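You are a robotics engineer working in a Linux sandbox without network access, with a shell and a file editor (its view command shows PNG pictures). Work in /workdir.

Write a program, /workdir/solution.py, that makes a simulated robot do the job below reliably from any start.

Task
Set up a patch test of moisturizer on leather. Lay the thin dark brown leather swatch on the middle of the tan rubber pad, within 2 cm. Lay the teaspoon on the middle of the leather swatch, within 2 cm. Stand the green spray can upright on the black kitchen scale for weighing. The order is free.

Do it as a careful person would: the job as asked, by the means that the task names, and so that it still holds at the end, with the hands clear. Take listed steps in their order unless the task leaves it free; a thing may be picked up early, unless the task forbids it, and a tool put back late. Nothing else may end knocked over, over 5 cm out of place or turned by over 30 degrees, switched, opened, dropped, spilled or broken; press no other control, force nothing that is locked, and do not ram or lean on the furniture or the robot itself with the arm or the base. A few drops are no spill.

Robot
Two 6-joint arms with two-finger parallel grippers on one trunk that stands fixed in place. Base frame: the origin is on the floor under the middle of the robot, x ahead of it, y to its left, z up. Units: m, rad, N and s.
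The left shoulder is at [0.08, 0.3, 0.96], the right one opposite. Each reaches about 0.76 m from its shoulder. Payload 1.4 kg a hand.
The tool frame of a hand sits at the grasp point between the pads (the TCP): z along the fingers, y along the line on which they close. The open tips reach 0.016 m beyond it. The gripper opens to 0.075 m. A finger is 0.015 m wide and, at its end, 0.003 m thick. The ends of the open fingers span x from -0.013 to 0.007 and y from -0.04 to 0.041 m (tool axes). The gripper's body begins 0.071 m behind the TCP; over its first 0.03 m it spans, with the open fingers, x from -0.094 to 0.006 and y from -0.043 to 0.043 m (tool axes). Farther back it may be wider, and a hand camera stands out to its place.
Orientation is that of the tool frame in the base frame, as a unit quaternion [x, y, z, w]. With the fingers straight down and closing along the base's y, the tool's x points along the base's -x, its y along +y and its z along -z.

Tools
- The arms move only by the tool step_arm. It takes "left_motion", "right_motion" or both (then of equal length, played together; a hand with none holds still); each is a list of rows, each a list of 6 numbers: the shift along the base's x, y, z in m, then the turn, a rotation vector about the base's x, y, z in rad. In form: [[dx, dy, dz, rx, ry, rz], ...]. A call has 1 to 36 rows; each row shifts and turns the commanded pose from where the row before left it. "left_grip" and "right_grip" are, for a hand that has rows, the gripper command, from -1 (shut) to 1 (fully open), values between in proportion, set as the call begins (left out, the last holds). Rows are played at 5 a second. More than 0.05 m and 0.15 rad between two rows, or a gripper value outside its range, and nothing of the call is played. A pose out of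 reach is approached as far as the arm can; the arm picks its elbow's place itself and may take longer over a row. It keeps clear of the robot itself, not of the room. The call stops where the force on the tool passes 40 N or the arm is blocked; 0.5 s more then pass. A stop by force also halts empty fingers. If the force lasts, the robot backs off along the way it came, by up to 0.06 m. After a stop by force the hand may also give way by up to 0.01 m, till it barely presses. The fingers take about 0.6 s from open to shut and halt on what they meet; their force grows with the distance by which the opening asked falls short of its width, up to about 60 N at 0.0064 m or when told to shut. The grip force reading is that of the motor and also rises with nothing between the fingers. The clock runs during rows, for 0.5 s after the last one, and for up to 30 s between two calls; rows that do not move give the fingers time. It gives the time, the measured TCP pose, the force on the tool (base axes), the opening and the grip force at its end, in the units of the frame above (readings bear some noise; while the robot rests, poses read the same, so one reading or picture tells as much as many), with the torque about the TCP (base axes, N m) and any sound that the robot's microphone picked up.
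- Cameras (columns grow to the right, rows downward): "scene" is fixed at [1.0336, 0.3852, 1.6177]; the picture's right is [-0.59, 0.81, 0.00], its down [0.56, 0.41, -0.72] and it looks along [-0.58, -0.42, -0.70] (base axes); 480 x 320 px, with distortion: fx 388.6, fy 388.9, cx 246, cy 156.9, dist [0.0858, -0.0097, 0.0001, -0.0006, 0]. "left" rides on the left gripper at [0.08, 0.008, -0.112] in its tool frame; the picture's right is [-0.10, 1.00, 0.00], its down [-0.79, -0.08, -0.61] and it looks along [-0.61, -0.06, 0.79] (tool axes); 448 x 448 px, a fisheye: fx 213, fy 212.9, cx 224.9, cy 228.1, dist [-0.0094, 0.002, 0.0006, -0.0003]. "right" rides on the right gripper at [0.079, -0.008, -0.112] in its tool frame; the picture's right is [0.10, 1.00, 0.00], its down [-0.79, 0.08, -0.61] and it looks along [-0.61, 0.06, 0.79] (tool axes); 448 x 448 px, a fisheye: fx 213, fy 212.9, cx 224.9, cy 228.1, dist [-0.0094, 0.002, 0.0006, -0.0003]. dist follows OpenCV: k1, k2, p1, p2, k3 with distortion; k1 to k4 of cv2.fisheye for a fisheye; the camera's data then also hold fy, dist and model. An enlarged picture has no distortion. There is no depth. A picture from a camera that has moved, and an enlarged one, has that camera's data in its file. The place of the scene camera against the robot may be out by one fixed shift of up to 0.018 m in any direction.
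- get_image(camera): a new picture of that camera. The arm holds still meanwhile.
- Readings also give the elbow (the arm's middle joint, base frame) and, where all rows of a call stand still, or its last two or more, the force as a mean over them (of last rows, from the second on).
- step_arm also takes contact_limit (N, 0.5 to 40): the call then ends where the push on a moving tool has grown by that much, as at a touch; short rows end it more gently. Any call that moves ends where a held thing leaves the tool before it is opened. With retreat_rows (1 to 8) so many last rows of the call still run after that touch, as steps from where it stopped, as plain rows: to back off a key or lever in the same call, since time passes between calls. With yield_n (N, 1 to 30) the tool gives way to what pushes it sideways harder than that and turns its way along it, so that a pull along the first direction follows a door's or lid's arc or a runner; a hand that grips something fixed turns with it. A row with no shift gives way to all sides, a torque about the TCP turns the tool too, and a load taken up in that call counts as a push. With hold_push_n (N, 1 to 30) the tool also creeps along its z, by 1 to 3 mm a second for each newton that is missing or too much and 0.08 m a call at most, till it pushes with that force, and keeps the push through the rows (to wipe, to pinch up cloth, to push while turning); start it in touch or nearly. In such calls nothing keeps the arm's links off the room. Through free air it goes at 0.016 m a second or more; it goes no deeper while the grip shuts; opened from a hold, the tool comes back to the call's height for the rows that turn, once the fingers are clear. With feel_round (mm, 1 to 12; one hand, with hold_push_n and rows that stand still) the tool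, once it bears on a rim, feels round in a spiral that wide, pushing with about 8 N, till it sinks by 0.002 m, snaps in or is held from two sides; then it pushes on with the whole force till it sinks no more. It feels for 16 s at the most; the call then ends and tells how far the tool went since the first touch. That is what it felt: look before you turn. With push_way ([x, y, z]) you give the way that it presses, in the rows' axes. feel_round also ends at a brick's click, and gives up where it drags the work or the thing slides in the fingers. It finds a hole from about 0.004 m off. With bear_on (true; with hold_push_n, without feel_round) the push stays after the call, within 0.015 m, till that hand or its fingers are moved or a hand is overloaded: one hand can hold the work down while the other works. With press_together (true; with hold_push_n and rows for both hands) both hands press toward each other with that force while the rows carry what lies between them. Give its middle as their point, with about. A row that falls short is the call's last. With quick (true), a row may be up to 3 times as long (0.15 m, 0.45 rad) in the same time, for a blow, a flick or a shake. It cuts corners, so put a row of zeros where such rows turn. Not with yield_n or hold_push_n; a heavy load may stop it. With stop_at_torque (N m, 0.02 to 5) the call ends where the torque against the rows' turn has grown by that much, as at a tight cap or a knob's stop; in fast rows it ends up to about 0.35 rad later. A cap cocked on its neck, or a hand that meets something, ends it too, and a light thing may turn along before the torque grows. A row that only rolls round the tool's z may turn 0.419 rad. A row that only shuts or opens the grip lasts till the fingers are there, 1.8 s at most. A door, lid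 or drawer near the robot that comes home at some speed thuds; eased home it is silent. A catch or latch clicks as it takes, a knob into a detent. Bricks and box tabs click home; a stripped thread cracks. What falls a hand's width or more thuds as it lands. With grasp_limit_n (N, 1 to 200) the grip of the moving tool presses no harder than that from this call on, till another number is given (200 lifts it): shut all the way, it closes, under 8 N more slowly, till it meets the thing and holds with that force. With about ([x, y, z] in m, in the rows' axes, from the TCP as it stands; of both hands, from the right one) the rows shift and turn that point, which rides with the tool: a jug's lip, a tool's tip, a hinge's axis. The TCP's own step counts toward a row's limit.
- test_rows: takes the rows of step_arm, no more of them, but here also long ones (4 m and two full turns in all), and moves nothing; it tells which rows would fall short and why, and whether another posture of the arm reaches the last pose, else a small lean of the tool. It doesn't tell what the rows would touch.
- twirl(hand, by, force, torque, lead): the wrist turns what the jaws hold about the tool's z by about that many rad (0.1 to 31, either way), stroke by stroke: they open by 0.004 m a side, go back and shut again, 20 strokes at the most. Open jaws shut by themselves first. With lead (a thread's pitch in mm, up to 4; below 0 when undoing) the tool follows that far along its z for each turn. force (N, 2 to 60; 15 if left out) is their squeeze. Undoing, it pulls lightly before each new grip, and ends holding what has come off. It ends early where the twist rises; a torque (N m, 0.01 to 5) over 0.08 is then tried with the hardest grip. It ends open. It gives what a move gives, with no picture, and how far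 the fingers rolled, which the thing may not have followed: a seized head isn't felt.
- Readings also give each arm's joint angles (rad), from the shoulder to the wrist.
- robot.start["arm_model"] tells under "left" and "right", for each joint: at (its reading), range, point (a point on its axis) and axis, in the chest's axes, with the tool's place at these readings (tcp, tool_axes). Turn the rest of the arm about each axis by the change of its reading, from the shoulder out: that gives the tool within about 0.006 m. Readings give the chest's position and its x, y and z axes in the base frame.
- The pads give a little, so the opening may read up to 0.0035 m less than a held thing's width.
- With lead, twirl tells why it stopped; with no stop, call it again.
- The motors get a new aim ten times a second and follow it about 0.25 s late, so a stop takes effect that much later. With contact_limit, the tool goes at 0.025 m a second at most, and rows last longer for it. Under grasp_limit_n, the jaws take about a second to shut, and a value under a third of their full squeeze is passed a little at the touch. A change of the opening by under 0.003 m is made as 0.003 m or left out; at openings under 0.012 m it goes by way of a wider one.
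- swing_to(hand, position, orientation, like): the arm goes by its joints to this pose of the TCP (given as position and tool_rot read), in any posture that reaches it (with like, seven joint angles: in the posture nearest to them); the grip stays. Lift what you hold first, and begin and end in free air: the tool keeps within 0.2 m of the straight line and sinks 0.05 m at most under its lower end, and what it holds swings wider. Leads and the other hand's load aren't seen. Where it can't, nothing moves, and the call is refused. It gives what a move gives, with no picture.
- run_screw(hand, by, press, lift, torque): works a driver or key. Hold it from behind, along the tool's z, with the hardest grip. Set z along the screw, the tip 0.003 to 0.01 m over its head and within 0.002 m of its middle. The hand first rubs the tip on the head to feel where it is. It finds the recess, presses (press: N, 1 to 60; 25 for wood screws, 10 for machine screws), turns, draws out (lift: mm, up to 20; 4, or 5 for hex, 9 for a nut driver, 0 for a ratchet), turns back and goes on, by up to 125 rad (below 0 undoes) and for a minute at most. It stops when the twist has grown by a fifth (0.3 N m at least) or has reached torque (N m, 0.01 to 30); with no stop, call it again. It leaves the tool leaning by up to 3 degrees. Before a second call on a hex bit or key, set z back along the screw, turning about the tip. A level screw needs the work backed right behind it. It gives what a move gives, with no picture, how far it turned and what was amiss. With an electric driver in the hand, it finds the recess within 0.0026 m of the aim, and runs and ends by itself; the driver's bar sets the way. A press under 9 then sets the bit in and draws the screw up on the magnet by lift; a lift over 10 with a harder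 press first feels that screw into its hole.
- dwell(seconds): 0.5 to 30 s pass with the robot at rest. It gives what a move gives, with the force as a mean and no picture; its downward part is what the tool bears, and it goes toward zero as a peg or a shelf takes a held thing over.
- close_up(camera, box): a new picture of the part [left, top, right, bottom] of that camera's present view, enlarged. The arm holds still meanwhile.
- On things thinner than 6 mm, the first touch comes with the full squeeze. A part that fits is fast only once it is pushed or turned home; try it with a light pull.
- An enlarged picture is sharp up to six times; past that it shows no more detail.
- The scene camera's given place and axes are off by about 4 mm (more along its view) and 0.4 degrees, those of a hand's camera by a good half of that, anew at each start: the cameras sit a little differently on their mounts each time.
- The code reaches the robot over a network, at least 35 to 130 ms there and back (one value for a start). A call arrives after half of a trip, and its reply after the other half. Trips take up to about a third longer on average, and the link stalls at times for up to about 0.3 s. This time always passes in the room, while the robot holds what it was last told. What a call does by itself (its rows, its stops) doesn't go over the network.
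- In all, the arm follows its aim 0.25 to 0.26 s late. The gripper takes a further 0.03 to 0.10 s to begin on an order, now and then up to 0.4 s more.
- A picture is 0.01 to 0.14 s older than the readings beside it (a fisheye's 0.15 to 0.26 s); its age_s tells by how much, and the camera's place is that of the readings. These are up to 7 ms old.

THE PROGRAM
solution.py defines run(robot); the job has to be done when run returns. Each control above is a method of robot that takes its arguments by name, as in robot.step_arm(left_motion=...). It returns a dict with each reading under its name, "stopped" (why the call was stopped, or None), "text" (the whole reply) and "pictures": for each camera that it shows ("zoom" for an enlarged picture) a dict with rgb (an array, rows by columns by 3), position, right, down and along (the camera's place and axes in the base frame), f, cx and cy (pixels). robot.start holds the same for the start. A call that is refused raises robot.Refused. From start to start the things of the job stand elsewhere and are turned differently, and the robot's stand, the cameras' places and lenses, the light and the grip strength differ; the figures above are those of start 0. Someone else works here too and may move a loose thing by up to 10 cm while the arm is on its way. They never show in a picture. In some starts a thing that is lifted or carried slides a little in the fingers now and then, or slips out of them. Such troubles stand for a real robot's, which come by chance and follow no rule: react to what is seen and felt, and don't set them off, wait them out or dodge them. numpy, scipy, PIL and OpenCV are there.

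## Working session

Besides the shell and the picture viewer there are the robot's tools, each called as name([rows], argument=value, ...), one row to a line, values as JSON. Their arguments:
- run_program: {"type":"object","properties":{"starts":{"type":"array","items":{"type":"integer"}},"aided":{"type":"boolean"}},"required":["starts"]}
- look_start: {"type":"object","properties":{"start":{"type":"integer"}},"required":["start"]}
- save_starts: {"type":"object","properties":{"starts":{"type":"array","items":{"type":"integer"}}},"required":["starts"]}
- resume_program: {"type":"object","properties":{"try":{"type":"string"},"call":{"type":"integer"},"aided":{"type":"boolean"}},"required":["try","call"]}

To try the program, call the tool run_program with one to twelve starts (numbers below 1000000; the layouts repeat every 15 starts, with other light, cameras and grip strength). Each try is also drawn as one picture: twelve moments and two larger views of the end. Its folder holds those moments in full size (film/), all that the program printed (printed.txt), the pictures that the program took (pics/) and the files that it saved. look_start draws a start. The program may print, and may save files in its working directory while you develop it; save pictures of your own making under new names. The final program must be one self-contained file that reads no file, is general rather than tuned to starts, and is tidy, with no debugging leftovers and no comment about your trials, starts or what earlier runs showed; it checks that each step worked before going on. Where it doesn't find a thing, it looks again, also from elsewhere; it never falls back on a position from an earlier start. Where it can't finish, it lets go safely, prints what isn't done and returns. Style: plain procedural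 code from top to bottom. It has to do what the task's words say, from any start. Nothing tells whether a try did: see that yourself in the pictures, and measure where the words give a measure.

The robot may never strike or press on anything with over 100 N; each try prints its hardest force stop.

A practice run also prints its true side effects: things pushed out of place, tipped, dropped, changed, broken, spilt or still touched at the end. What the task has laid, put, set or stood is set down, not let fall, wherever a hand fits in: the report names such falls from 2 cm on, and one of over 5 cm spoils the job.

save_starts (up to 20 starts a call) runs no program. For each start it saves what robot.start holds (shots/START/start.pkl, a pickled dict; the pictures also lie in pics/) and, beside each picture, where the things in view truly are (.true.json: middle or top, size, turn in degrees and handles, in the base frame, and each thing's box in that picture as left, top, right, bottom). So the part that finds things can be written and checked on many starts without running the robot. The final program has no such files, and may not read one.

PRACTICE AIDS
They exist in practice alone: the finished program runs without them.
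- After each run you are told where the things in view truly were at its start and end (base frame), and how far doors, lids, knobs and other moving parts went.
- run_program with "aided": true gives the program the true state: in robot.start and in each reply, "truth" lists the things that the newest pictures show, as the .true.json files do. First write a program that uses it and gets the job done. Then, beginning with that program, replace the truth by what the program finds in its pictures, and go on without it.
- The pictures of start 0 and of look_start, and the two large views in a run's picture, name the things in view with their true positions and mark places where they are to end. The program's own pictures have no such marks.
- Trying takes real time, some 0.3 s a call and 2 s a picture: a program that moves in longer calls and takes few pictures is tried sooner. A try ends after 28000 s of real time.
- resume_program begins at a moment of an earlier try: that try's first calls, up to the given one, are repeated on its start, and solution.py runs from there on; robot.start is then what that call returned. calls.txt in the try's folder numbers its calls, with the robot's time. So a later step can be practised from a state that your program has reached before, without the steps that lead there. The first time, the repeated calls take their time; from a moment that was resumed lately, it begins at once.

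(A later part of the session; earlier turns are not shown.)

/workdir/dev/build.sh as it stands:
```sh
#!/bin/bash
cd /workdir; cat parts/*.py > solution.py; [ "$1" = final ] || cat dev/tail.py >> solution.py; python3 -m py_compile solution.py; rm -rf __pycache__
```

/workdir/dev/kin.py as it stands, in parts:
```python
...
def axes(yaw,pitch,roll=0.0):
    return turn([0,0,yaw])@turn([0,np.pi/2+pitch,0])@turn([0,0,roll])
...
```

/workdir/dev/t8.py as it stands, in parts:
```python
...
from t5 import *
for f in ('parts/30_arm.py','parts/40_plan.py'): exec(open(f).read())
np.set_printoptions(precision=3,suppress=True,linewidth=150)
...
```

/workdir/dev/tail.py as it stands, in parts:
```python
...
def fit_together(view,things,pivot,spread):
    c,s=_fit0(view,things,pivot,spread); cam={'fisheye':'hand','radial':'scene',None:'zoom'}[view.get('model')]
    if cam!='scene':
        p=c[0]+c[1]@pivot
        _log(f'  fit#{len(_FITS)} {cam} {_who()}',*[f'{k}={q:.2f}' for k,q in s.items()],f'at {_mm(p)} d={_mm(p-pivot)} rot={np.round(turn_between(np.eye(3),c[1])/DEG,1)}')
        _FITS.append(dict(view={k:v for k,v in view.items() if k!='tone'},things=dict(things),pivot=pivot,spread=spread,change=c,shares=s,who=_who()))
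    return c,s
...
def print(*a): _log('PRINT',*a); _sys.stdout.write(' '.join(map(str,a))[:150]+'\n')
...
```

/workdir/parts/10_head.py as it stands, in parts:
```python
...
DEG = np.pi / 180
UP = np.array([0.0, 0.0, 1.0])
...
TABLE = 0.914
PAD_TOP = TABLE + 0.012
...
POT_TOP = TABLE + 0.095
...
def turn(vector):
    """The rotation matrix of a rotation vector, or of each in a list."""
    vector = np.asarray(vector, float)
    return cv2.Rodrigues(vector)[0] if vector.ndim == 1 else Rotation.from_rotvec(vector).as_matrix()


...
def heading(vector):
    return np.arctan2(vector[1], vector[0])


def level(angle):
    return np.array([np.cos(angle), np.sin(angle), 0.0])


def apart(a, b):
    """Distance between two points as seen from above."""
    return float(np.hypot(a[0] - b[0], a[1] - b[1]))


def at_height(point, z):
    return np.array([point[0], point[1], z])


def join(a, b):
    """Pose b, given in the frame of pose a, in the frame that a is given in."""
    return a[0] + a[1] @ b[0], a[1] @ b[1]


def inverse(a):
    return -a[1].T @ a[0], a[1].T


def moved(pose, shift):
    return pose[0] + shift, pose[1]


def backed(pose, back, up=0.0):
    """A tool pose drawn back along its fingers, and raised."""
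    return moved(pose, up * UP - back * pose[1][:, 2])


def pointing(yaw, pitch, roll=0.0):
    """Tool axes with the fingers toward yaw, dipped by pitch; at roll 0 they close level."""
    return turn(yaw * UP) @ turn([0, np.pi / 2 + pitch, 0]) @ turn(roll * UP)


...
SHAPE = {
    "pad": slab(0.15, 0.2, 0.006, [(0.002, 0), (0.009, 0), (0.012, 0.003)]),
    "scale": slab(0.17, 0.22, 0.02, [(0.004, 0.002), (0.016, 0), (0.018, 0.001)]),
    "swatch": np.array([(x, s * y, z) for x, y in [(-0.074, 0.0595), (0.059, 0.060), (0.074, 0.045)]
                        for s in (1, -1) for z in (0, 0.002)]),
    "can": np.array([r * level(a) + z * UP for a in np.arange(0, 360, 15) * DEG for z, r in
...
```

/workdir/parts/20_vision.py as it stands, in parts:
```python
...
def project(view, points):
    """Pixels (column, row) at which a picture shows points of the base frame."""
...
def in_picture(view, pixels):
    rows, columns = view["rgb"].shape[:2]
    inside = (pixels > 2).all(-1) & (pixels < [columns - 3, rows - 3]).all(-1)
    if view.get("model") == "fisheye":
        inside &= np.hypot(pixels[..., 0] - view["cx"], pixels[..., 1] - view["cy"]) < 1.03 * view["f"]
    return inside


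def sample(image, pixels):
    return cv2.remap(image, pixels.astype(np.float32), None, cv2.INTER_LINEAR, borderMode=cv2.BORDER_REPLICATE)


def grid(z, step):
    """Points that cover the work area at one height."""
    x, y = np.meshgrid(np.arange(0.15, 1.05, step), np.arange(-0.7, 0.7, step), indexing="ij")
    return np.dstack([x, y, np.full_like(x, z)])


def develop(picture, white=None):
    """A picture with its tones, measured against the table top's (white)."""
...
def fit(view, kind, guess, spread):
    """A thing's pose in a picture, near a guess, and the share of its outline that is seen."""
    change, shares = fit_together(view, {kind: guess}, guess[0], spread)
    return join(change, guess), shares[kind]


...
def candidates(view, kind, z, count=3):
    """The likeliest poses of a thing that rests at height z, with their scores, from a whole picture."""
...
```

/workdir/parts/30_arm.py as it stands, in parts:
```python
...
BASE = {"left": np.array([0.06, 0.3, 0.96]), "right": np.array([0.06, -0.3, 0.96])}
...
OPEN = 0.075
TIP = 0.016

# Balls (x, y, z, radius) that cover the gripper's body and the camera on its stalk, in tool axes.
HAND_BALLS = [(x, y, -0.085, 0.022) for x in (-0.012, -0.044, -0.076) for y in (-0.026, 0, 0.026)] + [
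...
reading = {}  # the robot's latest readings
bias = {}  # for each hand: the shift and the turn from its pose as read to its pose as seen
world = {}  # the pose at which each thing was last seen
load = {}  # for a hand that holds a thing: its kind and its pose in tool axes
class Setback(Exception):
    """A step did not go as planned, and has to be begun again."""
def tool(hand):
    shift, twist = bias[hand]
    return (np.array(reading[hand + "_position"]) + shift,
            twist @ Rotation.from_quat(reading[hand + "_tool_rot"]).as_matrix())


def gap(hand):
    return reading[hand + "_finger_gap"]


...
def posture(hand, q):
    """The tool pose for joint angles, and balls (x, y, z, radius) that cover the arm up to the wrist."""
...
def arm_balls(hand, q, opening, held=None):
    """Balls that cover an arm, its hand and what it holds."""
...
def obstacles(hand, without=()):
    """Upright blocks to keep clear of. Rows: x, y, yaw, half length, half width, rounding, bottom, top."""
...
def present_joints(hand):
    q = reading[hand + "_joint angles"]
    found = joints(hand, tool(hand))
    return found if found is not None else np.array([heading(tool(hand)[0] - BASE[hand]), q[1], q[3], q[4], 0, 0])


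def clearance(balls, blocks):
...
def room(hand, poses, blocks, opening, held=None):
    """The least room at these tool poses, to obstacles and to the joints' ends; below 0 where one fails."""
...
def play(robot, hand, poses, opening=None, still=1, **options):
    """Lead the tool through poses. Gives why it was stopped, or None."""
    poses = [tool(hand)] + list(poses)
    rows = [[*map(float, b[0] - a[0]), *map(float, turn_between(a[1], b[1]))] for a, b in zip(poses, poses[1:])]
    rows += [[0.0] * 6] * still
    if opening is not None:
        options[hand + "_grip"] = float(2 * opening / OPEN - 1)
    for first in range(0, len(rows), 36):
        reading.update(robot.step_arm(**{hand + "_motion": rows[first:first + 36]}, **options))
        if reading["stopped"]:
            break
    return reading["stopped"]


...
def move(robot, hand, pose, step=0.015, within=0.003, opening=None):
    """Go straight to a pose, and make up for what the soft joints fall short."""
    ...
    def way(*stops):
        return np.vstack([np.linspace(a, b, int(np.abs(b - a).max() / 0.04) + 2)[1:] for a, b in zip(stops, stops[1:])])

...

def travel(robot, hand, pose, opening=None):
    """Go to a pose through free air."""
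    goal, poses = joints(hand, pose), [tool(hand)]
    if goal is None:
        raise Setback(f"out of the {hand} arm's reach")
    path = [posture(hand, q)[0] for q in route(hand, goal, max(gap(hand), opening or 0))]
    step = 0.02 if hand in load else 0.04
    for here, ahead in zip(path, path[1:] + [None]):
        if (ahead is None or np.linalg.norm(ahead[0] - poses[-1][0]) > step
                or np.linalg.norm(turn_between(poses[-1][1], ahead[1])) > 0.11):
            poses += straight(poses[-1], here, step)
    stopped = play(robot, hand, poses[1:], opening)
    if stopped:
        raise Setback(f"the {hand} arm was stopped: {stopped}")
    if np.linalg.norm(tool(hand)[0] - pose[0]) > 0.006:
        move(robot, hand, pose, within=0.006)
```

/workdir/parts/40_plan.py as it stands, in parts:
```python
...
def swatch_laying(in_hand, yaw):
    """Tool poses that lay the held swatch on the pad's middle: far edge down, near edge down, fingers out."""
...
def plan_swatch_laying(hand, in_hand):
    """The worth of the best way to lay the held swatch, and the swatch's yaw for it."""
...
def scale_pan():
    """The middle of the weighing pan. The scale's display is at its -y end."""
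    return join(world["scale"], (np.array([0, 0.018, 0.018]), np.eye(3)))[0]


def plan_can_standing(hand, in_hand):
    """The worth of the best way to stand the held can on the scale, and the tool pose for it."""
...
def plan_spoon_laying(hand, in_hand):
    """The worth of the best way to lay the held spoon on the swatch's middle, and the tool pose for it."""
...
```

View /workdir/dev/m0.png

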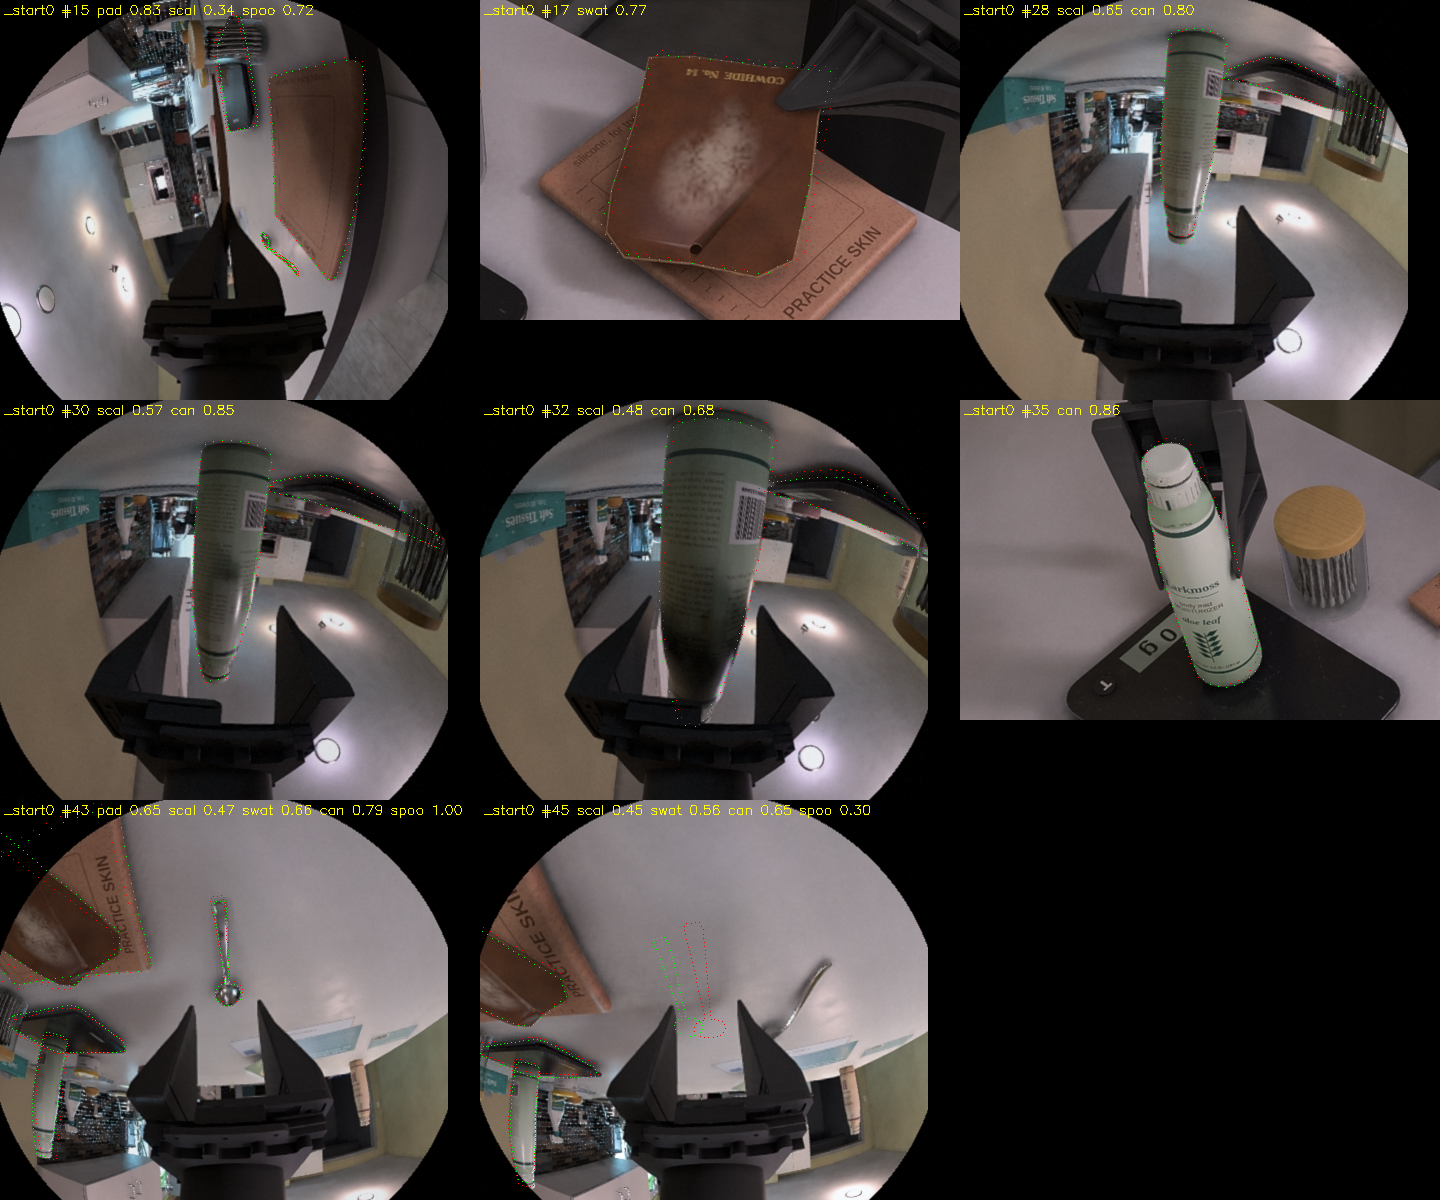

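View /workdir/dev/m1.png

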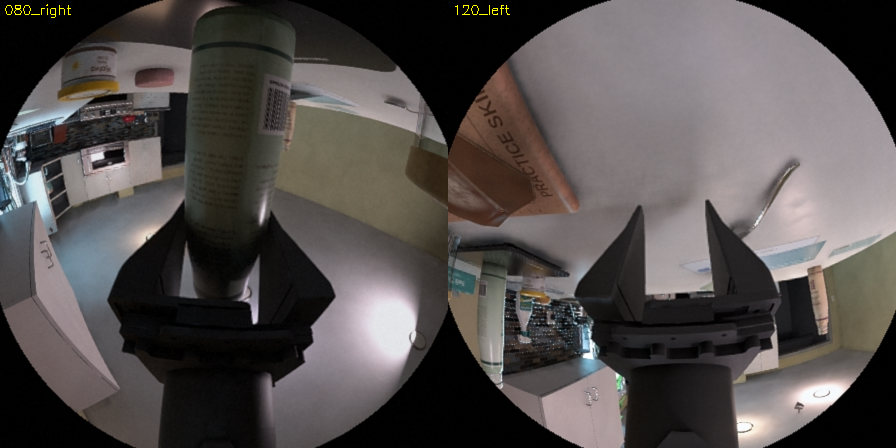

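```bash
cd /workdir; cat > parts/50_find.py <<'E'


# ---------------------------------------------------------------- finding things

ENOUGH = {"pad": 0.45, "scale": 0.45, "swatch": 0.45, "can": 0.5, "spoon": 0.7}  # least share of the outline
NEARBY = (0.008, 0.008, 0.008, 0, 0, 0.06)
latest = {}  # each camera's latest whole picture, as it came


def placed(camera, picture):
    """A hand's picture with the camera where the tool is taken to be."""
    if camera == "scene":
        return picture
    twist, place = bias[camera][1], np.array(reading[camera + "_position"])
    return dict(picture, position=tool(camera)[0] + twist @ (picture["position"] - place),
                **{axis: twist @ picture[axis] for axis in ("right", "down", "along")})


def look(robot, camera):
    reply = robot.get_image(camera=camera)
    latest[camera] = develop(placed(camera, reply["pictures"][camera]))
    return latest[camera]


def close_view(robot, camera, kind, pose, margin=0.03):
    """An enlarged picture of a thing; None where that place is out of the camera's sight."""
    whole = latest[camera]
    pixels = project(whole, SHAPE[kind] @ pose[1].T + pose[0])
    if in_picture(whole, pixels).mean() < 0.4:
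        return None
    if camera != "scene":
        return whole
    border = margin * whole["f"] / np.linalg.norm(pose[0] - whole["position"])
    corners = np.clip([pixels.min(0) - border, pixels.max(0) + border], 0, whole["rgb"].shape[1::-1])
    reply = robot.close_up(camera=camera, box=[int(v) for v in corners.ravel()])
    return develop(reply["pictures"]["zoom"], whole["white"])


def surface(kind, place):
    """The height of what a thing at this place rests on."""
    if kind == "swatch" and place[2] > TABLE + 0.055:
        return POT_TOP
    below = {"swatch": (0.074, 0.06), "scale": (0.085, 0.11), "pad": (0.075, 0.1)}
    for other, half in below.items():
        if kind not in ("pad", "scale", other) and other in world and world[other][0][2] < TABLE + 0.03:
            if (np.abs((place - world[other][0]) @ world[other][1])[:2] < half).all():
                return world[other][0][2] + SHAPE[other][:, 2].max()
    return TABLE


def resting(view, kind, pose):
    """A fitted pose slid along the line of sight onto what the thing rests on."""
    ray = pose[0] + pose[1] @ SHAPE[kind].mean(0) - view["position"]
    return moved(pose, ray * (surface(kind, pose[0]) - pose[0][2]) / ray[2])


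def face_scale(view, pose):
    """The scale's pose turned so that its display is at the -y end."""
    strip = np.array([[(x, y, 0.018) for x in np.linspace(-0.025, 0.025, 15) for y in (-0.09, -0.085, -0.08)]])
    poses = [pose, (pose[0], turn(np.pi * UP) @ pose[1])]
    tones = [sample(view["tone"], project(view, strip @ axes.T + place))[0] for place, axes in poses]
    return poses[int(np.argmax([np.mean(tone[:, 0] - 4 * tone[:, 1]) for tone in tones]))]


def measure(robot, camera, kind, guess):
    """A resting thing's pose from a close view near the guess, and the share of its outline seen."""
    view = close_view(robot, camera, kind, guess)
    if view is None:
        return guess, 0.0
    spread = NEARBY if camera == "scene" else (0.006, 0.006, 0.001, 0, 0, 0.06)
    pose, share = fit(view, kind, guess, spread)
    if kind == "swatch":
        pose, share = max([(pose, share), fit(view, kind, (pose[0], turn(np.pi * UP) @ pose[1]), spread)],
                          key=lambda found: found[1])
    pose = resting(view, kind, pose)
    return face_scale(view, pose) if kind == "scale" else pose, share


def guesses(view, kind):
    """Rough poses of a thing from a whole picture, the likeliest first."""
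    heights = {"swatch": (POT_TOP, PAD_TOP), "spoon": (TABLE, PAD_TOP)}.get(kind, (TABLE,))
    found = sorted((c for z in heights for c in candidates(view, kind, z)), key=lambda c: -c[0])
    spread = (0.025, 0.025, 0.005, 0, 0, 0) if kind == "can" else (0.005, 0.005, 0.005, 0, 0, 0.06)
    fits = [(score, *fit(view, kind, pose, spread)) for score, pose in found[:4] if score > 0.25 * found[0][0] > 0]
    return [pose for score, pose, share in sorted(fits, key=lambda f: -f[0] ** 0.5 * f[2])]


def find(robot, camera, kind):
    """A thing's pose by a camera's latest picture: where it last was, else anywhere. None where it is not seen."""
    best = measure(robot, camera, kind, world[kind]) if kind in world else (None, 0.0)
    if best[1] < ENOUGH[kind] + 0.2:
        for guess in guesses(latest[camera], kind)[:3]:
            other = measure(robot, camera, kind, guess)
            if other[1] >= max(ENOUGH[kind], best[1] + 0.1):
                return other[0]
    return best[0] if best[1] >= ENOUGH[kind] else None


def note(kind, pose):
    world[kind] = pose
    if kind == "swatch" and pose[0][2] > TABLE + 0.055:
        world["pot"] = (at_height(pose[0], TABLE), np.eye(3))


def survey(robot):
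    """Note where the scene camera sees the things that no hand holds. Gives those that it does not see."""
    look(robot, "scene")
    unseen = []
    for kind in SHAPE:
        if kind not in [held[0] for held in load.values()]:
            pose = find(robot, "scene", kind)
            if pose is None:
                unseen.append(kind)
            else:
                note(kind, pose)
    return unseen


def confirm(robot, kind):
    """Raise a setback where a thing is seen to have left its place."""
    pose, share = measure(robot, "scene", kind, world[kind])
    if share < ENOUGH[kind] + 0.2:
        look(robot, "scene")
        pose = find(robot, "scene", kind)
    if pose is not None and apart(pose[0], world[kind][0]) > 0.008:
        note(kind, pose)
        raise Setback(f"the {kind} has been moved")


def correct_hand(hand, change):
    """The hand's camera sees the things moved by this change: the tool is truly moved the other way."""
    now = tool(hand)
    true = join(inverse(change), now)
    bias[hand] = (bias[hand][0] + true[0] - now[0], true[1] @ now[1].T @ bias[hand][1])


def landmarks(view, hand, without=None):
    held = load[hand][0] if hand in load else None
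    return {kind: pose for kind, pose in world.items() if kind in SHAPE and kind not in (held, without)
            and in_picture(view, project(view, SHAPE[kind] @ pose[1].T + pose[0])).mean() > 0.3}


def locate_hand(robot, hand, kind, loose=1.0):
    """Correct where the tool is taken to be: by all that its camera sees, then by the thing that it is to work on."""
    view = look(robot, hand)
    things = landmarks(view, hand)
    if kind not in things:
        raise Setback(f"the {kind} is out of the {hand} hand's sight")
    change = fit_together(view, things, view["position"], loose * np.array([0.012, 0.012, 0.008, 0.04, 0.04, 0.04]))[0]
    seen, share = fit(view, kind, join(change, world[kind]), (0.003, 0.003, 0.002, 0.004, 0.004, 0.01))
    if share < ENOUGH[kind]:
        raise Setback(f"the {hand} hand does not see the {kind} where it should be")
    correct_hand(hand, join(seen, inverse(world[kind])))
    return view


def see_load(robot, hand, camera, spread):
    """Measure how the held thing sits in the hand."""
    kind, in_hand = load[hand]
    guess = join(tool(hand), in_hand)
    view = close_view(robot, camera, kind, guess, 0.04) if camera == "scene" else look(robot, hand)
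    pose, share = fit(view, kind, guess, spread) if view else (guess, 0.0)
    if share >= ENOUGH[kind]:
        load[hand] = (kind, join(inverse(tool(hand)), pose))


def hidden(hand, q):
    """The share of the work area that an arm in this posture hides from the scene camera."""
    eye, balls = latest["scene"]["position"], arm_balls(hand, q, OPEN)
    rays = grid(TABLE, 0.04)[5:18, 5:31].reshape(-1, 3) - eye
    rays /= np.linalg.norm(rays, axis=1, keepdims=True)
    beside = np.linalg.norm(np.cross(rays[:, None], balls[:, :3] - eye), axis=-1) - balls[:, 3]
    return (beside.min(1) < 0.01).mean()


def folded(hand, swing):
    """Joint angles with the hand drawn in and high, turned outward by swing."""
    return np.array([swing if hand == "left" else -swing, -0.35, 1.75, 1.2, 0, 0])


def park(robot, hand):
    """Fold an arm away, where it hides least."""
    blocks = obstacles(hand)
    goal = min((folded(hand, swing) for swing in (0.2, 0.5, 0.8, 1.1, 1.4, -0.2)),
               key=lambda q: hidden(hand, q) + 0.01 * abs(q[0]) + (clearance(arm_balls(hand, q, OPEN), blocks) < 0.05))
    if np.abs(present_joints(hand) - goal).max() > 0.15:
        travel(robot, hand, posture(hand, goal)[0], within=0.03)
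    bias[hand] = (bias[hand][0], np.eye(3))


def lookouts(kind):
    """Hands and tool poses from which to look for a thing."""
    poses = [(hand, posture(hand, folded(hand, swing))[0]) for swing in (-0.5, 0.0, 0.5) for hand in BASE]
    if kind == "spoon":
        places = [world[kind][0]] if kind in world else []
        for place in places + [np.array([x, y, TABLE]) for y in (0.3, 0.5, 0.1) for x in (0.48, 0.62)]:
            hand = min(BASE, key=lambda h: apart(BASE[h], place))
            yaw = heading(place - BASE[hand])
            views = [(at_height(place - 0.04 * level(yaw), TABLE + 0.13), pointing(yaw, pitch * DEG)) for pitch in (60, 50, 40)]
            poses[-6:-6] = [(hand, pose) for pose in views if room(hand, [pose], obstacles(hand), OPEN) > 0.015][:1]
    return poses


def search(robot, kind):
    """Look for a thing from several places with the hands' cameras."""
    for hand, pose in lookouts(kind):
        try:
            travel(robot, hand, pose, opening=OPEN, within=0.03)
        except Setback:
            continue
        view = look(robot, hand)
        things = landmarks(view, hand, kind)
        if things:
            change, shares = fit_together(view, things, view["position"], (0.008, 0.008, 0.006, 0.04, 0.04, 0.04))
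            if max(shares.values()) > 0.5:
                correct_hand(hand, change)
                look(robot, hand)
        pose = find(robot, hand, kind)
        if pose is not None:
            note(kind, pose)
        park(robot, hand)
        if pose is not None:
            return
    raise Setback(f"the {kind} is not to be seen")
E
cat > parts/60_steps.py <<'E'


# ---------------------------------------------------------------- the steps

def grip(robot, hand, kind):
    """Shut the fingers on a thing and lift it."""
    play(robot, hand, [], opening=0, still=5)
    if not WIDTH[kind][0] < gap(hand) < WIDTH[kind][1]:
        raise Setback(f"the {hand} hand has missed the {kind}")
    load[hand] = (kind, join(inverse(tool(hand)), world[kind]))
    move(robot, hand, moved(tool(hand), 0.04 * UP), within=0.008)


def lower(robot, hand, pose):
    """Go down to a pose in small steps, until the tool or its load is felt to rest."""
    heights = []
    for _ in range(30):
        now = tool(hand)
        heights.append(now[0][2] - pose[0][2])
        if heights[-1] < -0.02:
            break
        if len(heights) > 3 and heights[-4] - heights[-1] < 0.003 and heights[-1] < 0.012:
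            return
        aside = at_height(pose[0] - now[0], 0) * (0.5 if heights[-1] > 0.004 else 0)
        if play(robot, hand, [moved(now, aside - (0.008 if heights[-1] > 0.025 else 0.004) * UP)]):
            break
    raise Setback(f"the {hand} hand feels nothing to rest on")


def let_go(robot, hand, opening):
    kind, in_hand = load.pop(hand)
    world[kind] = join(tool(hand), in_hand)
    play(robot, hand, [], opening=opening, still=3)


def withdraw(robot, hand):
    """Take an empty hand away from what it worked on."""
    if gap(hand) < 0.02:
        play(robot, hand, [], opening=0.024, still=3)
    move(robot, hand, backed(tool(hand), 0.065, 0.02), step=0.012, within=0.02)


def take_swatch(robot, hand, hold):
    pose = join(world["swatch"], hold)
    travel(robot, hand, backed(pose, 0.06, 0.05), opening=0)
    confirm(robot, "swatch")
    locate_hand(robot, hand, "swatch")
    move(robot, hand, backed(pose, 0.05), opening=0.06)
    confirm(robot, "swatch")
    move(robot, hand, pose, step=0.01, within=0.002)
    confirm(robot, "swatch")
    grip(robot, hand, "swatch")


def lay_swatch(robot, hand):
    yaw = plan_swatch_laying(hand, load[hand][1])[1]
    travel(robot, hand, moved(swatch_laying(load[hand][1], yaw)[0], 0.045 * UP))
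    confirm(robot, "pad")
    locate_hand(robot, hand, "pad")
    for height in (0.015, 0):
        see_load(robot, hand, "scene", (0.01, 0.01, 0.001, 0.02, 0.02, 0.1))
        leaning, low, out = swatch_laying(load[hand][1], yaw)
        move(robot, hand, moved(leaning, height * UP), step=0.008)
        confirm(robot, "pad")
    del load[hand]
    world["swatch"] = (at_height(world["pad"][0], PAD_TOP), turn(yaw * UP))
    move(robot, hand, low, step=0.005, within=0.006, opening=0.024)
    move(robot, hand, out, step=0.008, within=0.012)
    move(robot, hand, moved(out, 0.06 * UP), within=0.02)


def take_can(robot, hand, hold):
    pose = join(world["can"], hold)
    ahead = level(heading(pose[1][:, 2]))
    travel(robot, hand, moved(pose, -0.1 * ahead + 0.02 * UP), opening=OPEN)
    locate_hand(robot, hand, "can")
    move(robot, hand, moved(pose, -0.055 * ahead))
    locate_hand(robot, hand, "can", 0.4)
    move(robot, hand, moved(pose, -0.045 * ahead))
    move(robot, hand, pose, step=0.01)
    locate_hand(robot, hand, "can", 0.2)
    if apart(tool(hand)[0], pose[0]) > 0.004:
        move(robot, hand, pose, step=0.01)
    grip(robot, hand, "can")


def stand_can(robot, hand):
    travel(robot, hand, moved(plan_can_standing(hand, load[hand][1])[1], 0.04 * UP), within=0.02)
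    confirm(robot, "scale")
    see_load(robot, hand, hand, (0.004, 0.004, 0.01, 0.06, 0.06, 0))
    see_load(robot, hand, "scene", (0.006, 0.006, 0.002, 0.02, 0.02, 0))
    pose = plan_can_standing(hand, load[hand][1])[1]
    move(robot, hand, moved(pose, 0.03 * UP), step=0.008, within=0.015)
    lower(robot, hand, pose)
    confirm(robot, "scale")
    let_go(robot, hand, OPEN)
    withdraw(robot, hand)


def take_spoon(robot, hand, hold):
    pose = join(world["spoon"], hold)
    travel(robot, hand, backed(pose, 0.03, 0.03), opening=0.045)
    locate_hand(robot, hand, "spoon")
    move(robot, hand, moved(pose, 0.022 * UP), step=0.008, within=0.005)
    locate_hand(robot, hand, "spoon", 0.4)
    lower(robot, hand, pose)
    locate_hand(robot, hand, "spoon", 0.2)
    grip(robot, hand, "spoon")


def lay_spoon(robot, hand):
    see_load(robot, hand, hand, (0.004, 0.004, 0.002, 0.06, 0.06, 0.06))
    travel(robot, hand, moved(plan_spoon_laying(hand, load[hand][1])[1], 0.035 * UP))
    locate_hand(robot, hand, "swatch")
    see_load(robot, hand, hand, (0.004, 0.004, 0.002, 0.06, 0.06, 0.06))
    pose = plan_spoon_laying(hand, load[hand][1])[1]
    move(robot, hand, moved(pose, 0.02 * UP), step=0.008, within=0.005)
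    lower(robot, hand, pose)
    let_go(robot, hand, 0.024)
    withdraw(robot, hand)


def bring(robot, plan, take, put):
    """Take a thing and put it in its place; where that fails, put it back where it was taken."""
    hand, hold = plan()
    try:
        take(robot, hand, hold)
        lifted = tool(hand)
        for _ in range(4):
            try:
                return put(robot, hand)
            except Setback as trouble:
                if hand not in load:
                    raise
                print(trouble)
                move(robot, hand, moved(tool(hand), 0.02 * UP), within=0.03)
                travel(robot, hand, lifted, within=0.02)
                survey(robot)
        lower(robot, hand, moved(lifted, -0.04 * UP))
        let_go(robot, hand, min(gap(hand) + 0.04, OPEN))
        raise Setback("the thing was put back")
    except Setback:
        if hand not in load:
            withdraw(robot, hand)
        raise


def undone(unseen):
    """The things that are not seen to be in their places."""
    def near(kind, other):
        return kind not in unseen and other not in unseen and apart(world[kind][0], world[other][0]) < 0.014

    left = [] if near("swatch", "pad") and world["swatch"][0][2] < TABLE + 0.03 else ["swatch"]
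    if "can" in unseen or "scale" in unseen or world["can"][1][2, 2] < 0.95 or \
            np.abs((world["can"][0] - scale_pan()) @ world["scale"][1])[:2].max() > 0.055:
        left.append("can")
    return left + ([] if near("spoon", "swatch") else ["spoon"])


JOBS = {"swatch": (plan_swatch_grip, take_swatch, lay_swatch), "can": (plan_can_grip, take_can, stand_can),
        "spoon": (plan_spoon_grip, take_spoon, lay_spoon)}


def run(robot):
    reading.update(robot.start)
    latest["scene"] = robot.start["pictures"]["scene"]
    for hand in BASE:
        bias[hand] = (np.zeros(3), np.eye(3))
    for hand in BASE:
        if tool(hand)[0][2] < 0.99:
            move(robot, hand, (at_height(tool(hand)[0], 1.0), tool(hand)[1]), step=0.03, within=0.02)
    left = list(JOBS)
    for _ in range(8):
        try:
            for hand in BASE:
                park(robot, hand)
            unseen = survey(robot)
            for kind in list(unseen):
                search(robot, kind)
                unseen.remove(kind)
            left = undone(unseen)
            if not left:
                return
            if left[0] == "swatch" and world["swatch"][0][2] < TABLE + 0.05 or left[0] == "can" and world["can"][1][2, 2] < 0.9:
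                break
            bring(robot, *JOBS[left[0]])
        except (Setback, robot.Refused) as trouble:
            print(trouble)
    print("Not done:", ", ".join(left))
E
python3 - <<'E'
s=open('parts/30_arm.py').read()
s=s.replace('''TIP = 0.016
''','''TIP = 0.016
WIDTH = {"swatch": (0.0004, 0.005), "can": (0.04, 0.056), "spoon": (0.0004, 0.012)}  # the opening on each, held
''')
s=s.replace('''        if reading["stopped"]:
            break
    return reading["stopped"]
''','''        if hand in load and gap(hand) < WIDTH[load[hand][0]][0]:
            kind, in_hand = load.pop(hand)
            world[kind] = join(tool(hand), in_hand)
            raise Setback(f"the {kind} has slipped out of the {hand} hand")
        if reading["stopped"]:
            break
    return reading["stopped"]
''')
s=s.replace('def travel(robot, hand, pose, opening=None):','def travel(robot, hand, pose, opening=None, within=0.006):')
s=s.replace('''    if np.linalg.norm(tool(hand)[0] - pose[0]) > 0.006:
        move(robot, hand, pose, within=0.006)''','''    if np.linalg.norm(tool(hand)[0] - pose[0]) > within:
        move(robot, hand, pose, within=within)''')
open('parts/30_arm.py','w').write(s)
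E
dev/build.sh
```

```text
(no output)
```

run_program(starts=[0,1,2,3], aided=true)

```text
start 0: the program ran to its end; ended at 217 s after 203 calls; force stops 0; side effects: none; picture: runs/009_start0/film.png
truly, at the start (base frame, m): dry leather swatch middle [0.61, -0.07, 1.01], turned -90.0 degrees; silicone swatch pad middle [0.522, 0.104, 0.92], turned 172.0 degrees; teaspoon middle [0.616, 0.264, 0.921], turned 0.0 degrees; aloe moisturizer spray middle [0.666, -0.235, 1.009], turned 87.0 degrees; kitchen scale pan top [0.744, -0.032, 0.932], turned 0.0 degrees; cotton bud pot middle [0.61, -0.07, 0.961], turned -90.0 degrees; aloe spray collar middle [0.666, -0.235, 1.111], turned to 0.0 degrees (shut 0.0, open 35.0); aloe spray button middle [0.666, -0.235, 1.126], slid to -0.0 (shut 0.0, open 0.004); kitchen scale middle [0.744, -0.05, 0.923], turned 0.0 degrees; kitchen scale tare button middle [0.799, -0.136, 0.933], slid to -0.0 (shut 0.0, open 0.002)
truly, at the end (base frame, m): dry leather swatch middle [0.523, 0.105, 0.927], turned -69.0 degrees; silicone swatch pad middle [0.522, 0.103, 0.92], turned 172.0 degrees; teaspoon middle [0.527, 0.108, 0.935], turned 15.0 degrees; aloe moisturizer spray middle [0.742, -0.054, 1.027], turned 122.0 degrees; kitchen scale pan top [0.744, -0.032, 0.932], turned 0.0 degrees; cotton bud pot middle [0.61, -0.07, 0.962], turned -90.0 degrees; aloe spray collar middle [0.742, -0.054, 1.129], turned to 0.0 degrees (shut 0.0, open 35.0); aloe spray button middle [0.742, -0.054, 1.144], slid to -0.0 (shut 0.0, open 0.004); kitchen scale middle [0.744, -0.05, 0.923], turned 0.0 degrees; kitchen scale tare button middle [0.799, -0.136, 0.933], slid to -0.0 (shut 0.0, open 0.002)
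truly, parts that move: aloe spray collar turns from 0 (shut) to 35 (open) degrees: 0 at the start, 0 to 0 on the way, 0 at the end; aloe spray button slides from 0 (shut) to 4 (open) mm: -0 at the start, -0 to -0 on the way, -0 at the end; kitchen scale tare button slides from 0 (shut) to 2 (open) mm: -0 at the start, -0 to -0 on the way, -0 at the end
the spoon has slipped out of the left hand
the spoon has slipped out of the left hand
the left hand does not see the spoon where it should be
the left hand does not see the spoon where it should be
the left hand does not see the spoon where it should be
Not done: spoon

start 1: the program ran to its end; ended at 188 s after 186 calls; force stops 0; side effects: cotton buds tipped; cotton buds was pushed out of place; picture: runs/009_start1/film.png
truly, at the start (base frame, m): dry leather swatch middle [0.61, -0.17, 1.01], turned -90.0 degrees; silicone swatch pad middle [0.549, 0.004, 0.92], turned -38.0 degrees; teaspoon middle [0.533, 0.32, 0.921], turned 0.0 degrees; aloe moisturizer spray middle [0.683, -0.366, 1.009], turned 10.0 degrees; kitchen scale pan top [0.782, -0.132, 0.932], turned 0.0 degrees; cotton bud pot middle [0.61, -0.17, 0.961], turned -90.0 degrees; aloe spray collar middle [0.683, -0.366, 1.111], turned to 0.0 degrees (shut 0.0, open 35.0); aloe spray button middle [0.683, -0.366, 1.126], slid to -0.0 (shut 0.0, open 0.004); kitchen scale middle [0.782, -0.15, 0.923], turned 0.0 degrees; kitchen scale tare button middle [0.837, -0.236, 0.933], slid to -0.0 (shut 0.0, open 0.002)
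truly, at the end (base frame, m): dry leather swatch middle [0.547, 0.003, 0.927], turned -64.0 degrees; silicone swatch pad middle [0.549, 0.004, 0.92], turned -38.0 degrees; teaspoon middle [0.547, 0.001, 0.935], turned 0.0 degrees; aloe moisturizer spray middle [0.753, -0.168, 1.028], turned 49.0 degrees; kitchen scale pan top [0.782, -0.132, 0.932], turned 0.0 degrees; cotton bud pot middle [0.525, -0.337, 0.951], turned -66.0 degrees
truly, parts that move: aloe spray collar turns from 0 (shut) to 35 (open) degrees: 0 at the start, 0 to 0 on the way, 0 at the end; aloe spray button slides from 0 (shut) to 4 (open) mm: -0 at the start, -0 to -0 on the way, -0 at the end; kitchen scale tare button slides from 0 (shut) to 2 (open) mm: -0 at the start, -0 to -0 on the way, -0 at the end
out of the right arm's reach
out of the right arm's reach
out of the right arm's reach
out of the right arm's reach
the thing was put back

start 2: the program ran to its end; ended at 204 s after 180 calls; force stops 0; side effects: none; picture: runs/009_start2/film.png
truly, at the start (base frame, m): dry leather swatch middle [0.46, -0.12, 1.01], turned -90.0 degrees; silicone swatch pad middle [0.466, 0.029, 0.92], turned 97.0 degrees; teaspoon middle [0.442, 0.189, 0.921], turned 0.0 degrees; aloe moisturizer spray middle [0.473, -0.283, 1.009], turned -141.0 degrees; kitchen scale pan top [0.68, -0.135, 0.932], turned 0.0 degrees; aloe spray collar middle [0.473, -0.283, 1.111], turned to 0.0 degrees (shut 0.0, open 35.0); aloe spray button middle [0.473, -0.283, 1.126], slid to -0.0 (shut 0.0, open 0.004); envelope middle [0.695, 0.335, 0.914], its own corners [[0.605, 0.43, 0.914], [0.687, 0.204, 0.917], [0.785, 0.24, 0.917], [0.703, 0.466, 0.914]], 100% lying open; cotton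 bud pot middle [0.46, -0.12, 0.961], turned -90.0 degrees
truly, at the end (base frame, m): dry leather swatch middle [0.465, 0.03, 0.927], turned -77.0 degrees; silicone swatch pad middle [0.466, 0.029, 0.92], turned 97.0 degrees; teaspoon middle [0.469, 0.027, 0.935], turned -11.0 degrees; aloe moisturizer spray middle [0.673, -0.143, 1.027], turned -130.0 degrees; kitchen scale pan top [0.68, -0.135, 0.932], turned 0.0 degrees; cotton bud pot middle [0.46, -0.12, 0.962], turned -90.0 degrees; envelope middle [0.695, 0.335, 0.914], its own corners [[0.605, 0.43, 0.914], [0.687, 0.204, 0.917], [0.785, 0.24, 0.917], [0.703, 0.466, 0.914]], 100% lying open; aloe spray collar middle [0.673, -0.143, 1.129], turned to 0.0 degrees (shut 0.0, open 35.0); aloe spray button middle [0.673, -0.143, 1.144], slid to -0.0 (shut 0.0, open 0.004)
truly, parts that move: aloe spray collar turns from 0 (shut) to 35 (open) degrees: 0 at the start, 0 to 0 on the way, 0 at the end; aloe spray button slides from 0 (shut) to 4 (open) mm: -0 at the start, -0 to -0 on the way, -0 at the end; kitchen scale tare button slides from 0 (shut) to 2 (open) mm: -0 at the start, -0 to -0 on the way, -0 at the end
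the left hand does not see the swatch where it should be
the left hand does not see the swatch where it should be
the left hand does not see the swatch where it should be
the left hand does not see the swatch where it should be

start 3: the program ran to its end; ended at 202 s after 187 calls; force stops 0; side effects: none; picture: runs/009_start3/film.png
truly, at the start (base frame, m): dry leather swatch middle [0.61, -0.07, 1.01], turned -90.0 degrees; silicone swatch pad middle [0.54, 0.117, 0.92], turned -82.0 degrees; teaspoon middle [0.561, 0.407, 0.921], turned 0.0 degrees; aloe moisturizer spray middle [0.561, -0.272, 1.009], turned 38.0 degrees; kitchen scale pan top [0.751, -0.032, 0.932], turned 0.0 degrees; aloe spray collar middle [0.561, -0.272, 1.111], turned to 0.0 degrees (shut 0.0, open 35.0); aloe spray button middle [0.561, -0.272, 1.126], slid to -0.0 (shut 0.0, open 0.004); cotton bud pot middle [0.61, -0.07, 0.961], turned -90.0 degrees
truly, at the end (base frame, m): dry leather swatch middle [0.545, 0.114, 0.927], turned -77.0 degrees; silicone swatch pad middle [0.54, 0.117, 0.92], turned -82.0 degrees; teaspoon middle [0.543, 0.113, 0.935], turned -9.0 degrees; aloe moisturizer spray middle [0.725, -0.067, 1.027], turned 76.0 degrees; kitchen scale pan top [0.751, -0.032, 0.932], turned 0.0 degrees
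truly, parts that move: aloe spray collar turns from 0 (shut) to 35 (open) degrees: 0 at the start, 0 to 0 on the way, 0 at the end; aloe spray button slides from 0 (shut) to 4 (open) mm: -0 at the start, -0 to -0 on the way, -0 at the end; kitchen scale tare button slides from 0 (shut) to 2 (open) mm: -0 at the start, -0 to -0 on the way, -0 at the end
no way to lay the spoon on the swatch
no way to lay the spoon on the swatch
no way to lay the spoon on the swatch
no way to lay the spoon on the swatch
the thing was put back
```

```bash
cd /workdir; cat > dev/lg.sh <<'E'
#!/bin/bash
# lg.sh run from_call to_call
awk -v a=$2 -v b=$3 '/^c[0-9]+ /{n=substr($1,2)+0} n>=a&&n<=b' /workdir/runs/$1/log.txt | grep -v ">measure " | sed 's/bring>//; s/ z=[0-9.]*//; s/ t[0-9.]* / /' | cut -c1-${4:-170}
E
chmod +x dev/lg.sh; grep -n "PRINT" runs/009_start0/log.txt | head -3; dev/lg.sh 009_start0 80 135
```

```text
142:PRINT the spoon has slipped out of the left hand
178:PRINT the spoon has slipped out of the left hand
190:PRINT the left hand does not see the spoon where it should be
c81 take_spoon>travel l n11 d=[288 -85 -87] p=[594 269 993] F=[-8.3, 1.7, -3.7] gap=0.0451/0.0 
c82 take_spoon>travel>move l n2 d=[-1 -1 -7] p=[592 268 980] F=[7.0, -1.5, 2.9] gap=0.0451/0.1 
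  fit#44 hand take_spoon>locate_hand pad=0.66 scale=0.42 swatch=0.65 can=0.72 spoon=1.00 at [474 272 1030] d=[5 -1 -8] rot=[ 1.  -1.6 -1.7]
  fit#45 hand take_spoon>locate_hand spoon=0.80 at [629 265 910] d=[1 -0 -0] rot=[-0.   0.  -0.1]
c84 take_spoon>move l n7 d=[23 -3 -34] p=[608 267 956] F=[-5.1, 0.1, -1.3] gap=0.0451/0.0 
  fit#46 hand take_spoon>locate_hand scale=0.45 swatch=0.49 can=0.80 spoon=1.00 at [482 273 1012] d=[-2 1 -1] rot=[-0.2 -0.6 -0.2]
  fit#47 hand take_spoon>locate_hand spoon=1.00 at [621 269 913] d=[2 -0 -1] rot=[ 0.  -0.  -0.3]
c86 take_spoon>lower l n2 d=[0 1 -8] p=[607 267 943] F=[4.1, 0.1, 1.2] gap=0.0451/0.0 
c87 take_spoon>lower l n2 d=[1 1 -4] p=[607 267 936] F=[10.5, -1.0, 2.5] gap=0.0451/0.2 
c88 take_spoon>lower l n2 d=[0 0 -4] p=[608 267 934] F=[7.8, -0.1, 4.2] gap=0.0451/0.0 
c89 take_spoon>lower l n2 d=[0 0 -4] p=[608 267 934] F=[7.1, 0.0, 3.9] gap=0.0451/0.1 
c90 take_spoon>lower l n2 d=[0 0 -4] p=[608 267 933] F=[5.5, -1.0, 3.9] gap=0.0451/0.0 
  fit#48 hand take_spoon>locate_hand scale=0.39 swatch=0.46 can=0.74 spoon=1.00 at [485 270 993] d=[0 -0 1] rot=[-0.   0.   0.4]
  fit#49 hand take_spoon>locate_hand spoon=1.00 at [620 269 915] d=[0 0 -0] rot=[ 0. -0. -0.]
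c92 take_spoon>grip l n5 d=[0 0 0] p=[608 265 933] F=[-1.97, -0.04, 0.81] gap=0.0048/60.1 
    TRUE spoon [0.616, 0.26, 0.921] 3.0 20 [0.909, 0.934]
c93 take_spoon>grip>move l n4 d=[0 0 40] p=[607 265 972] F=[4.1, -0.8, 1.7] gap=0.0/46.6 stopped in row 4 (left hand): the held thing left the tool; the commanded pose is
    TRUE spoon [0.605, 0.25, 0.921] 12.0 18 [0.91, 0.933]
c94 withdraw l n3 d=[0 0 0] p=[607 265 971] F=[6.07, -0.83, 2.14] gap=0.024/0.1 
c95 withdraw>move l n8 d=[-32 -0 77] p=[578 267 1039] F=[-2.7, 0.8, 0.2] gap=0.024/0.0  left hand out of reach, approached as far as the arm can: row 7 (row 7: the arm ca
PRINT the spoon has slipped out of the left hand
c96 park>travel l n11 d=[-281 88 37] p=[296 355 1074] F=[1.7, -0.1, 4.1] gap=0.024/0.1 
c103 take_spoon>travel l n11 d=[285 -108 -89] p=[575 246 988] F=[-5.1, 0.6, -2.3] gap=0.0451/0.1 
c104 take_spoon>travel>move l n2 d=[6 1 -3] p=[585 246 986] F=[-7.8, 1.6, -3.9] gap=0.0451/0.2 
  fit#56 hand take_spoon>locate_hand scale=0.54 swatch=0.60 can=0.50 spoon=1.00 at [461 233 1041] d=[-1 2 1] rot=[ 1.6 -0.4 -1.7]
  fit#57 hand take_spoon>locate_hand spoon=0.78 at [609 253 916] d=[1 0 0] rot=[ 0.  -0.   0.3]
c106 take_spoon>move l n6 d=[12 4 -32] p=[596 250 955] F=[1.3, -0.5, 2.3] gap=0.0451/0.0 
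  fit#58 hand take_spoon>locate_hand scale=0.56 swatch=0.52 can=0.42 spoon=0.98 at [471 237 1011] d=[-2 3 -0] rot=[-0.2 -0.2 -0.3]
  fit#59 hand take_spoon>locate_hand spoon=0.93 at [607 254 914] d=[1 0 0] rot=[ 0.  -0.   0.2]
c108 take_spoon>lower l n2 d=[-0 1 -8] p=[596 249 939] F=[6.3, -1.0, 1.8] gap=0.0451/0.1 
c109 take_spoon>lower l n2 d=[-0 1 -4] p=[597 249 934] F=[3.6, -1.2, 1.4] gap=0.0451/0.0 
c110 take_spoon>lower l n2 d=[-0 1 -4] p=[597 249 931] F=[6.5, -2.0, 2.9] gap=0.0451/0.1 
c111 take_spoon>lower l n2 d=[0 0 -4] p=[597 249 931] F=[6.5, -1.4, 5.4] gap=0.0451/0.1 
c112 take_spoon>lower l n2 d=[0 0 -4] p=[597 249 930] F=[5.7, -1.8, 4.5] gap=0.0451/0.2 
c113 take_spoon>lower l n2 d=[0 0 -4] p=[597 249 930] F=[4.7, -0.8, 5.6] gap=0.0449/0.0 
  fit#60 hand take_spoon>locate_hand scale=0.49 swatch=0.48 can=0.39 spoon=0.98 at [472 235 987] d=[-2 1 -0] rot=[ 0.1  0.  -0.2]
  fit#61 hand take_spoon>locate_hand spoon=0.97 at [606 254 913] d=[1 0 -1] rot=[ 0.  -0.   0.1]
c115 take_spoon>grip l n5 d=[0 0 0] p=[602 245 931] F=[3.61, -1.42, 3.88] gap=0.0022/60.1 
    TRUE spoon [0.608, 0.245, 0.926] 18.0 94 [0.904, 0.948]
c116 take_spoon>grip>move l n4 d=[0 0 40] p=[596 247 964] F=[-8.5, 0.4, -2.9] gap=0.0017/59.7 
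    TRUE spoon [0.602, 0.248, 0.952] 19.0 97 [0.913, 0.991]
c117 take_spoon>grip>move l n2 d=[6 -2 7] p=[602 247 969] F=[-7.7, 0.2, -3.5] gap=0.0017/60.0 
    TRUE spoon [0.607, 0.247, 0.956] 19.0 97 [0.916, 0.995]
  fit#62 hand lay_spoon>see_load spoon=0.50 at [609 256 953] d=[1 2 1] rot=[-0.1 -2.4  1.3]
c119 lay_spoon>travel l n17 d=[-83 -143 11] p=[565 203 1018] F=[-5.5, 1.7, -2.2] gap=0.0/45.9 stopped in row 6 (left hand): the held thing left the tool; the commanded po
    TRUE spoon [0.546, 0.214, 0.927] 28.0 11 [0.909, 0.945]
c120 withdraw l n3 d=[0 0 0] p=[565 203 1018] F=[0.26, -0.05, 0.6] gap=0.024/0.1 
c121 withdraw>move l n8 d=[-34 -1 75] p=[543 204 1067] F=[-2.6, 0.5, -0.5] gap=0.024/0.1  left hand out of reach, approached as far as the arm can: row 5 (row 5: joint 4 
c122 withdraw>move l n4 d=[-12 -2 27] p=[541 203 1067] F=[-2.7, 0.9, -1.7] gap=0.024/0.1  left hand out of reach, approached as far as the arm can: row 1 (row 1: the arm 
c123 withdraw>move l n4 d=[-10 -2 27] p=[540 203 1065] F=[3.2, -0.9, 1.0] gap=0.024/0.2  left hand out of reach, approached as far as the arm can: row 1 (row 1: the arm c
PRINT the spoon has slipped out of the left hand
c124 park>travel l n10 d=[-242 149 9] p=[295 351 1079] F=[1.9, 0.6, 2.9] gap=0.024/0.1 
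c131 take_spoon>travel l n10 d=[172 -167 -92] p=[467 187 989] F=[-5.0, 1.6, -2.1] gap=0.0451/0.1 
  fit#69 hand take_spoon>locate_hand pad=0.91 scale=0.33 swatch=0.96 can=0.69 spoon=0.81 at [345 177 1046] d=[-3 -2 -7] rot=[-0.  -1.8 -2. ]
  fit#70 hand take_spoon>locate_hand spoon=0.62 at [495 177 912] d=[3 -4 1] rot=[-0.   0.   0.5]
c133 withdraw>move l n8 d=[-29 -3 78] p=[440 183 1057] F=[2.3, -0.3, 0.5] gap=0.0451/0.0 
PRINT the left hand does not see the spoon where it should be
c134 park>travel l n8 d=[-142 169 18] p=[293 350 1081] F=[2.2, -1.2, 3.3] gap=0.0451/0.1 
```

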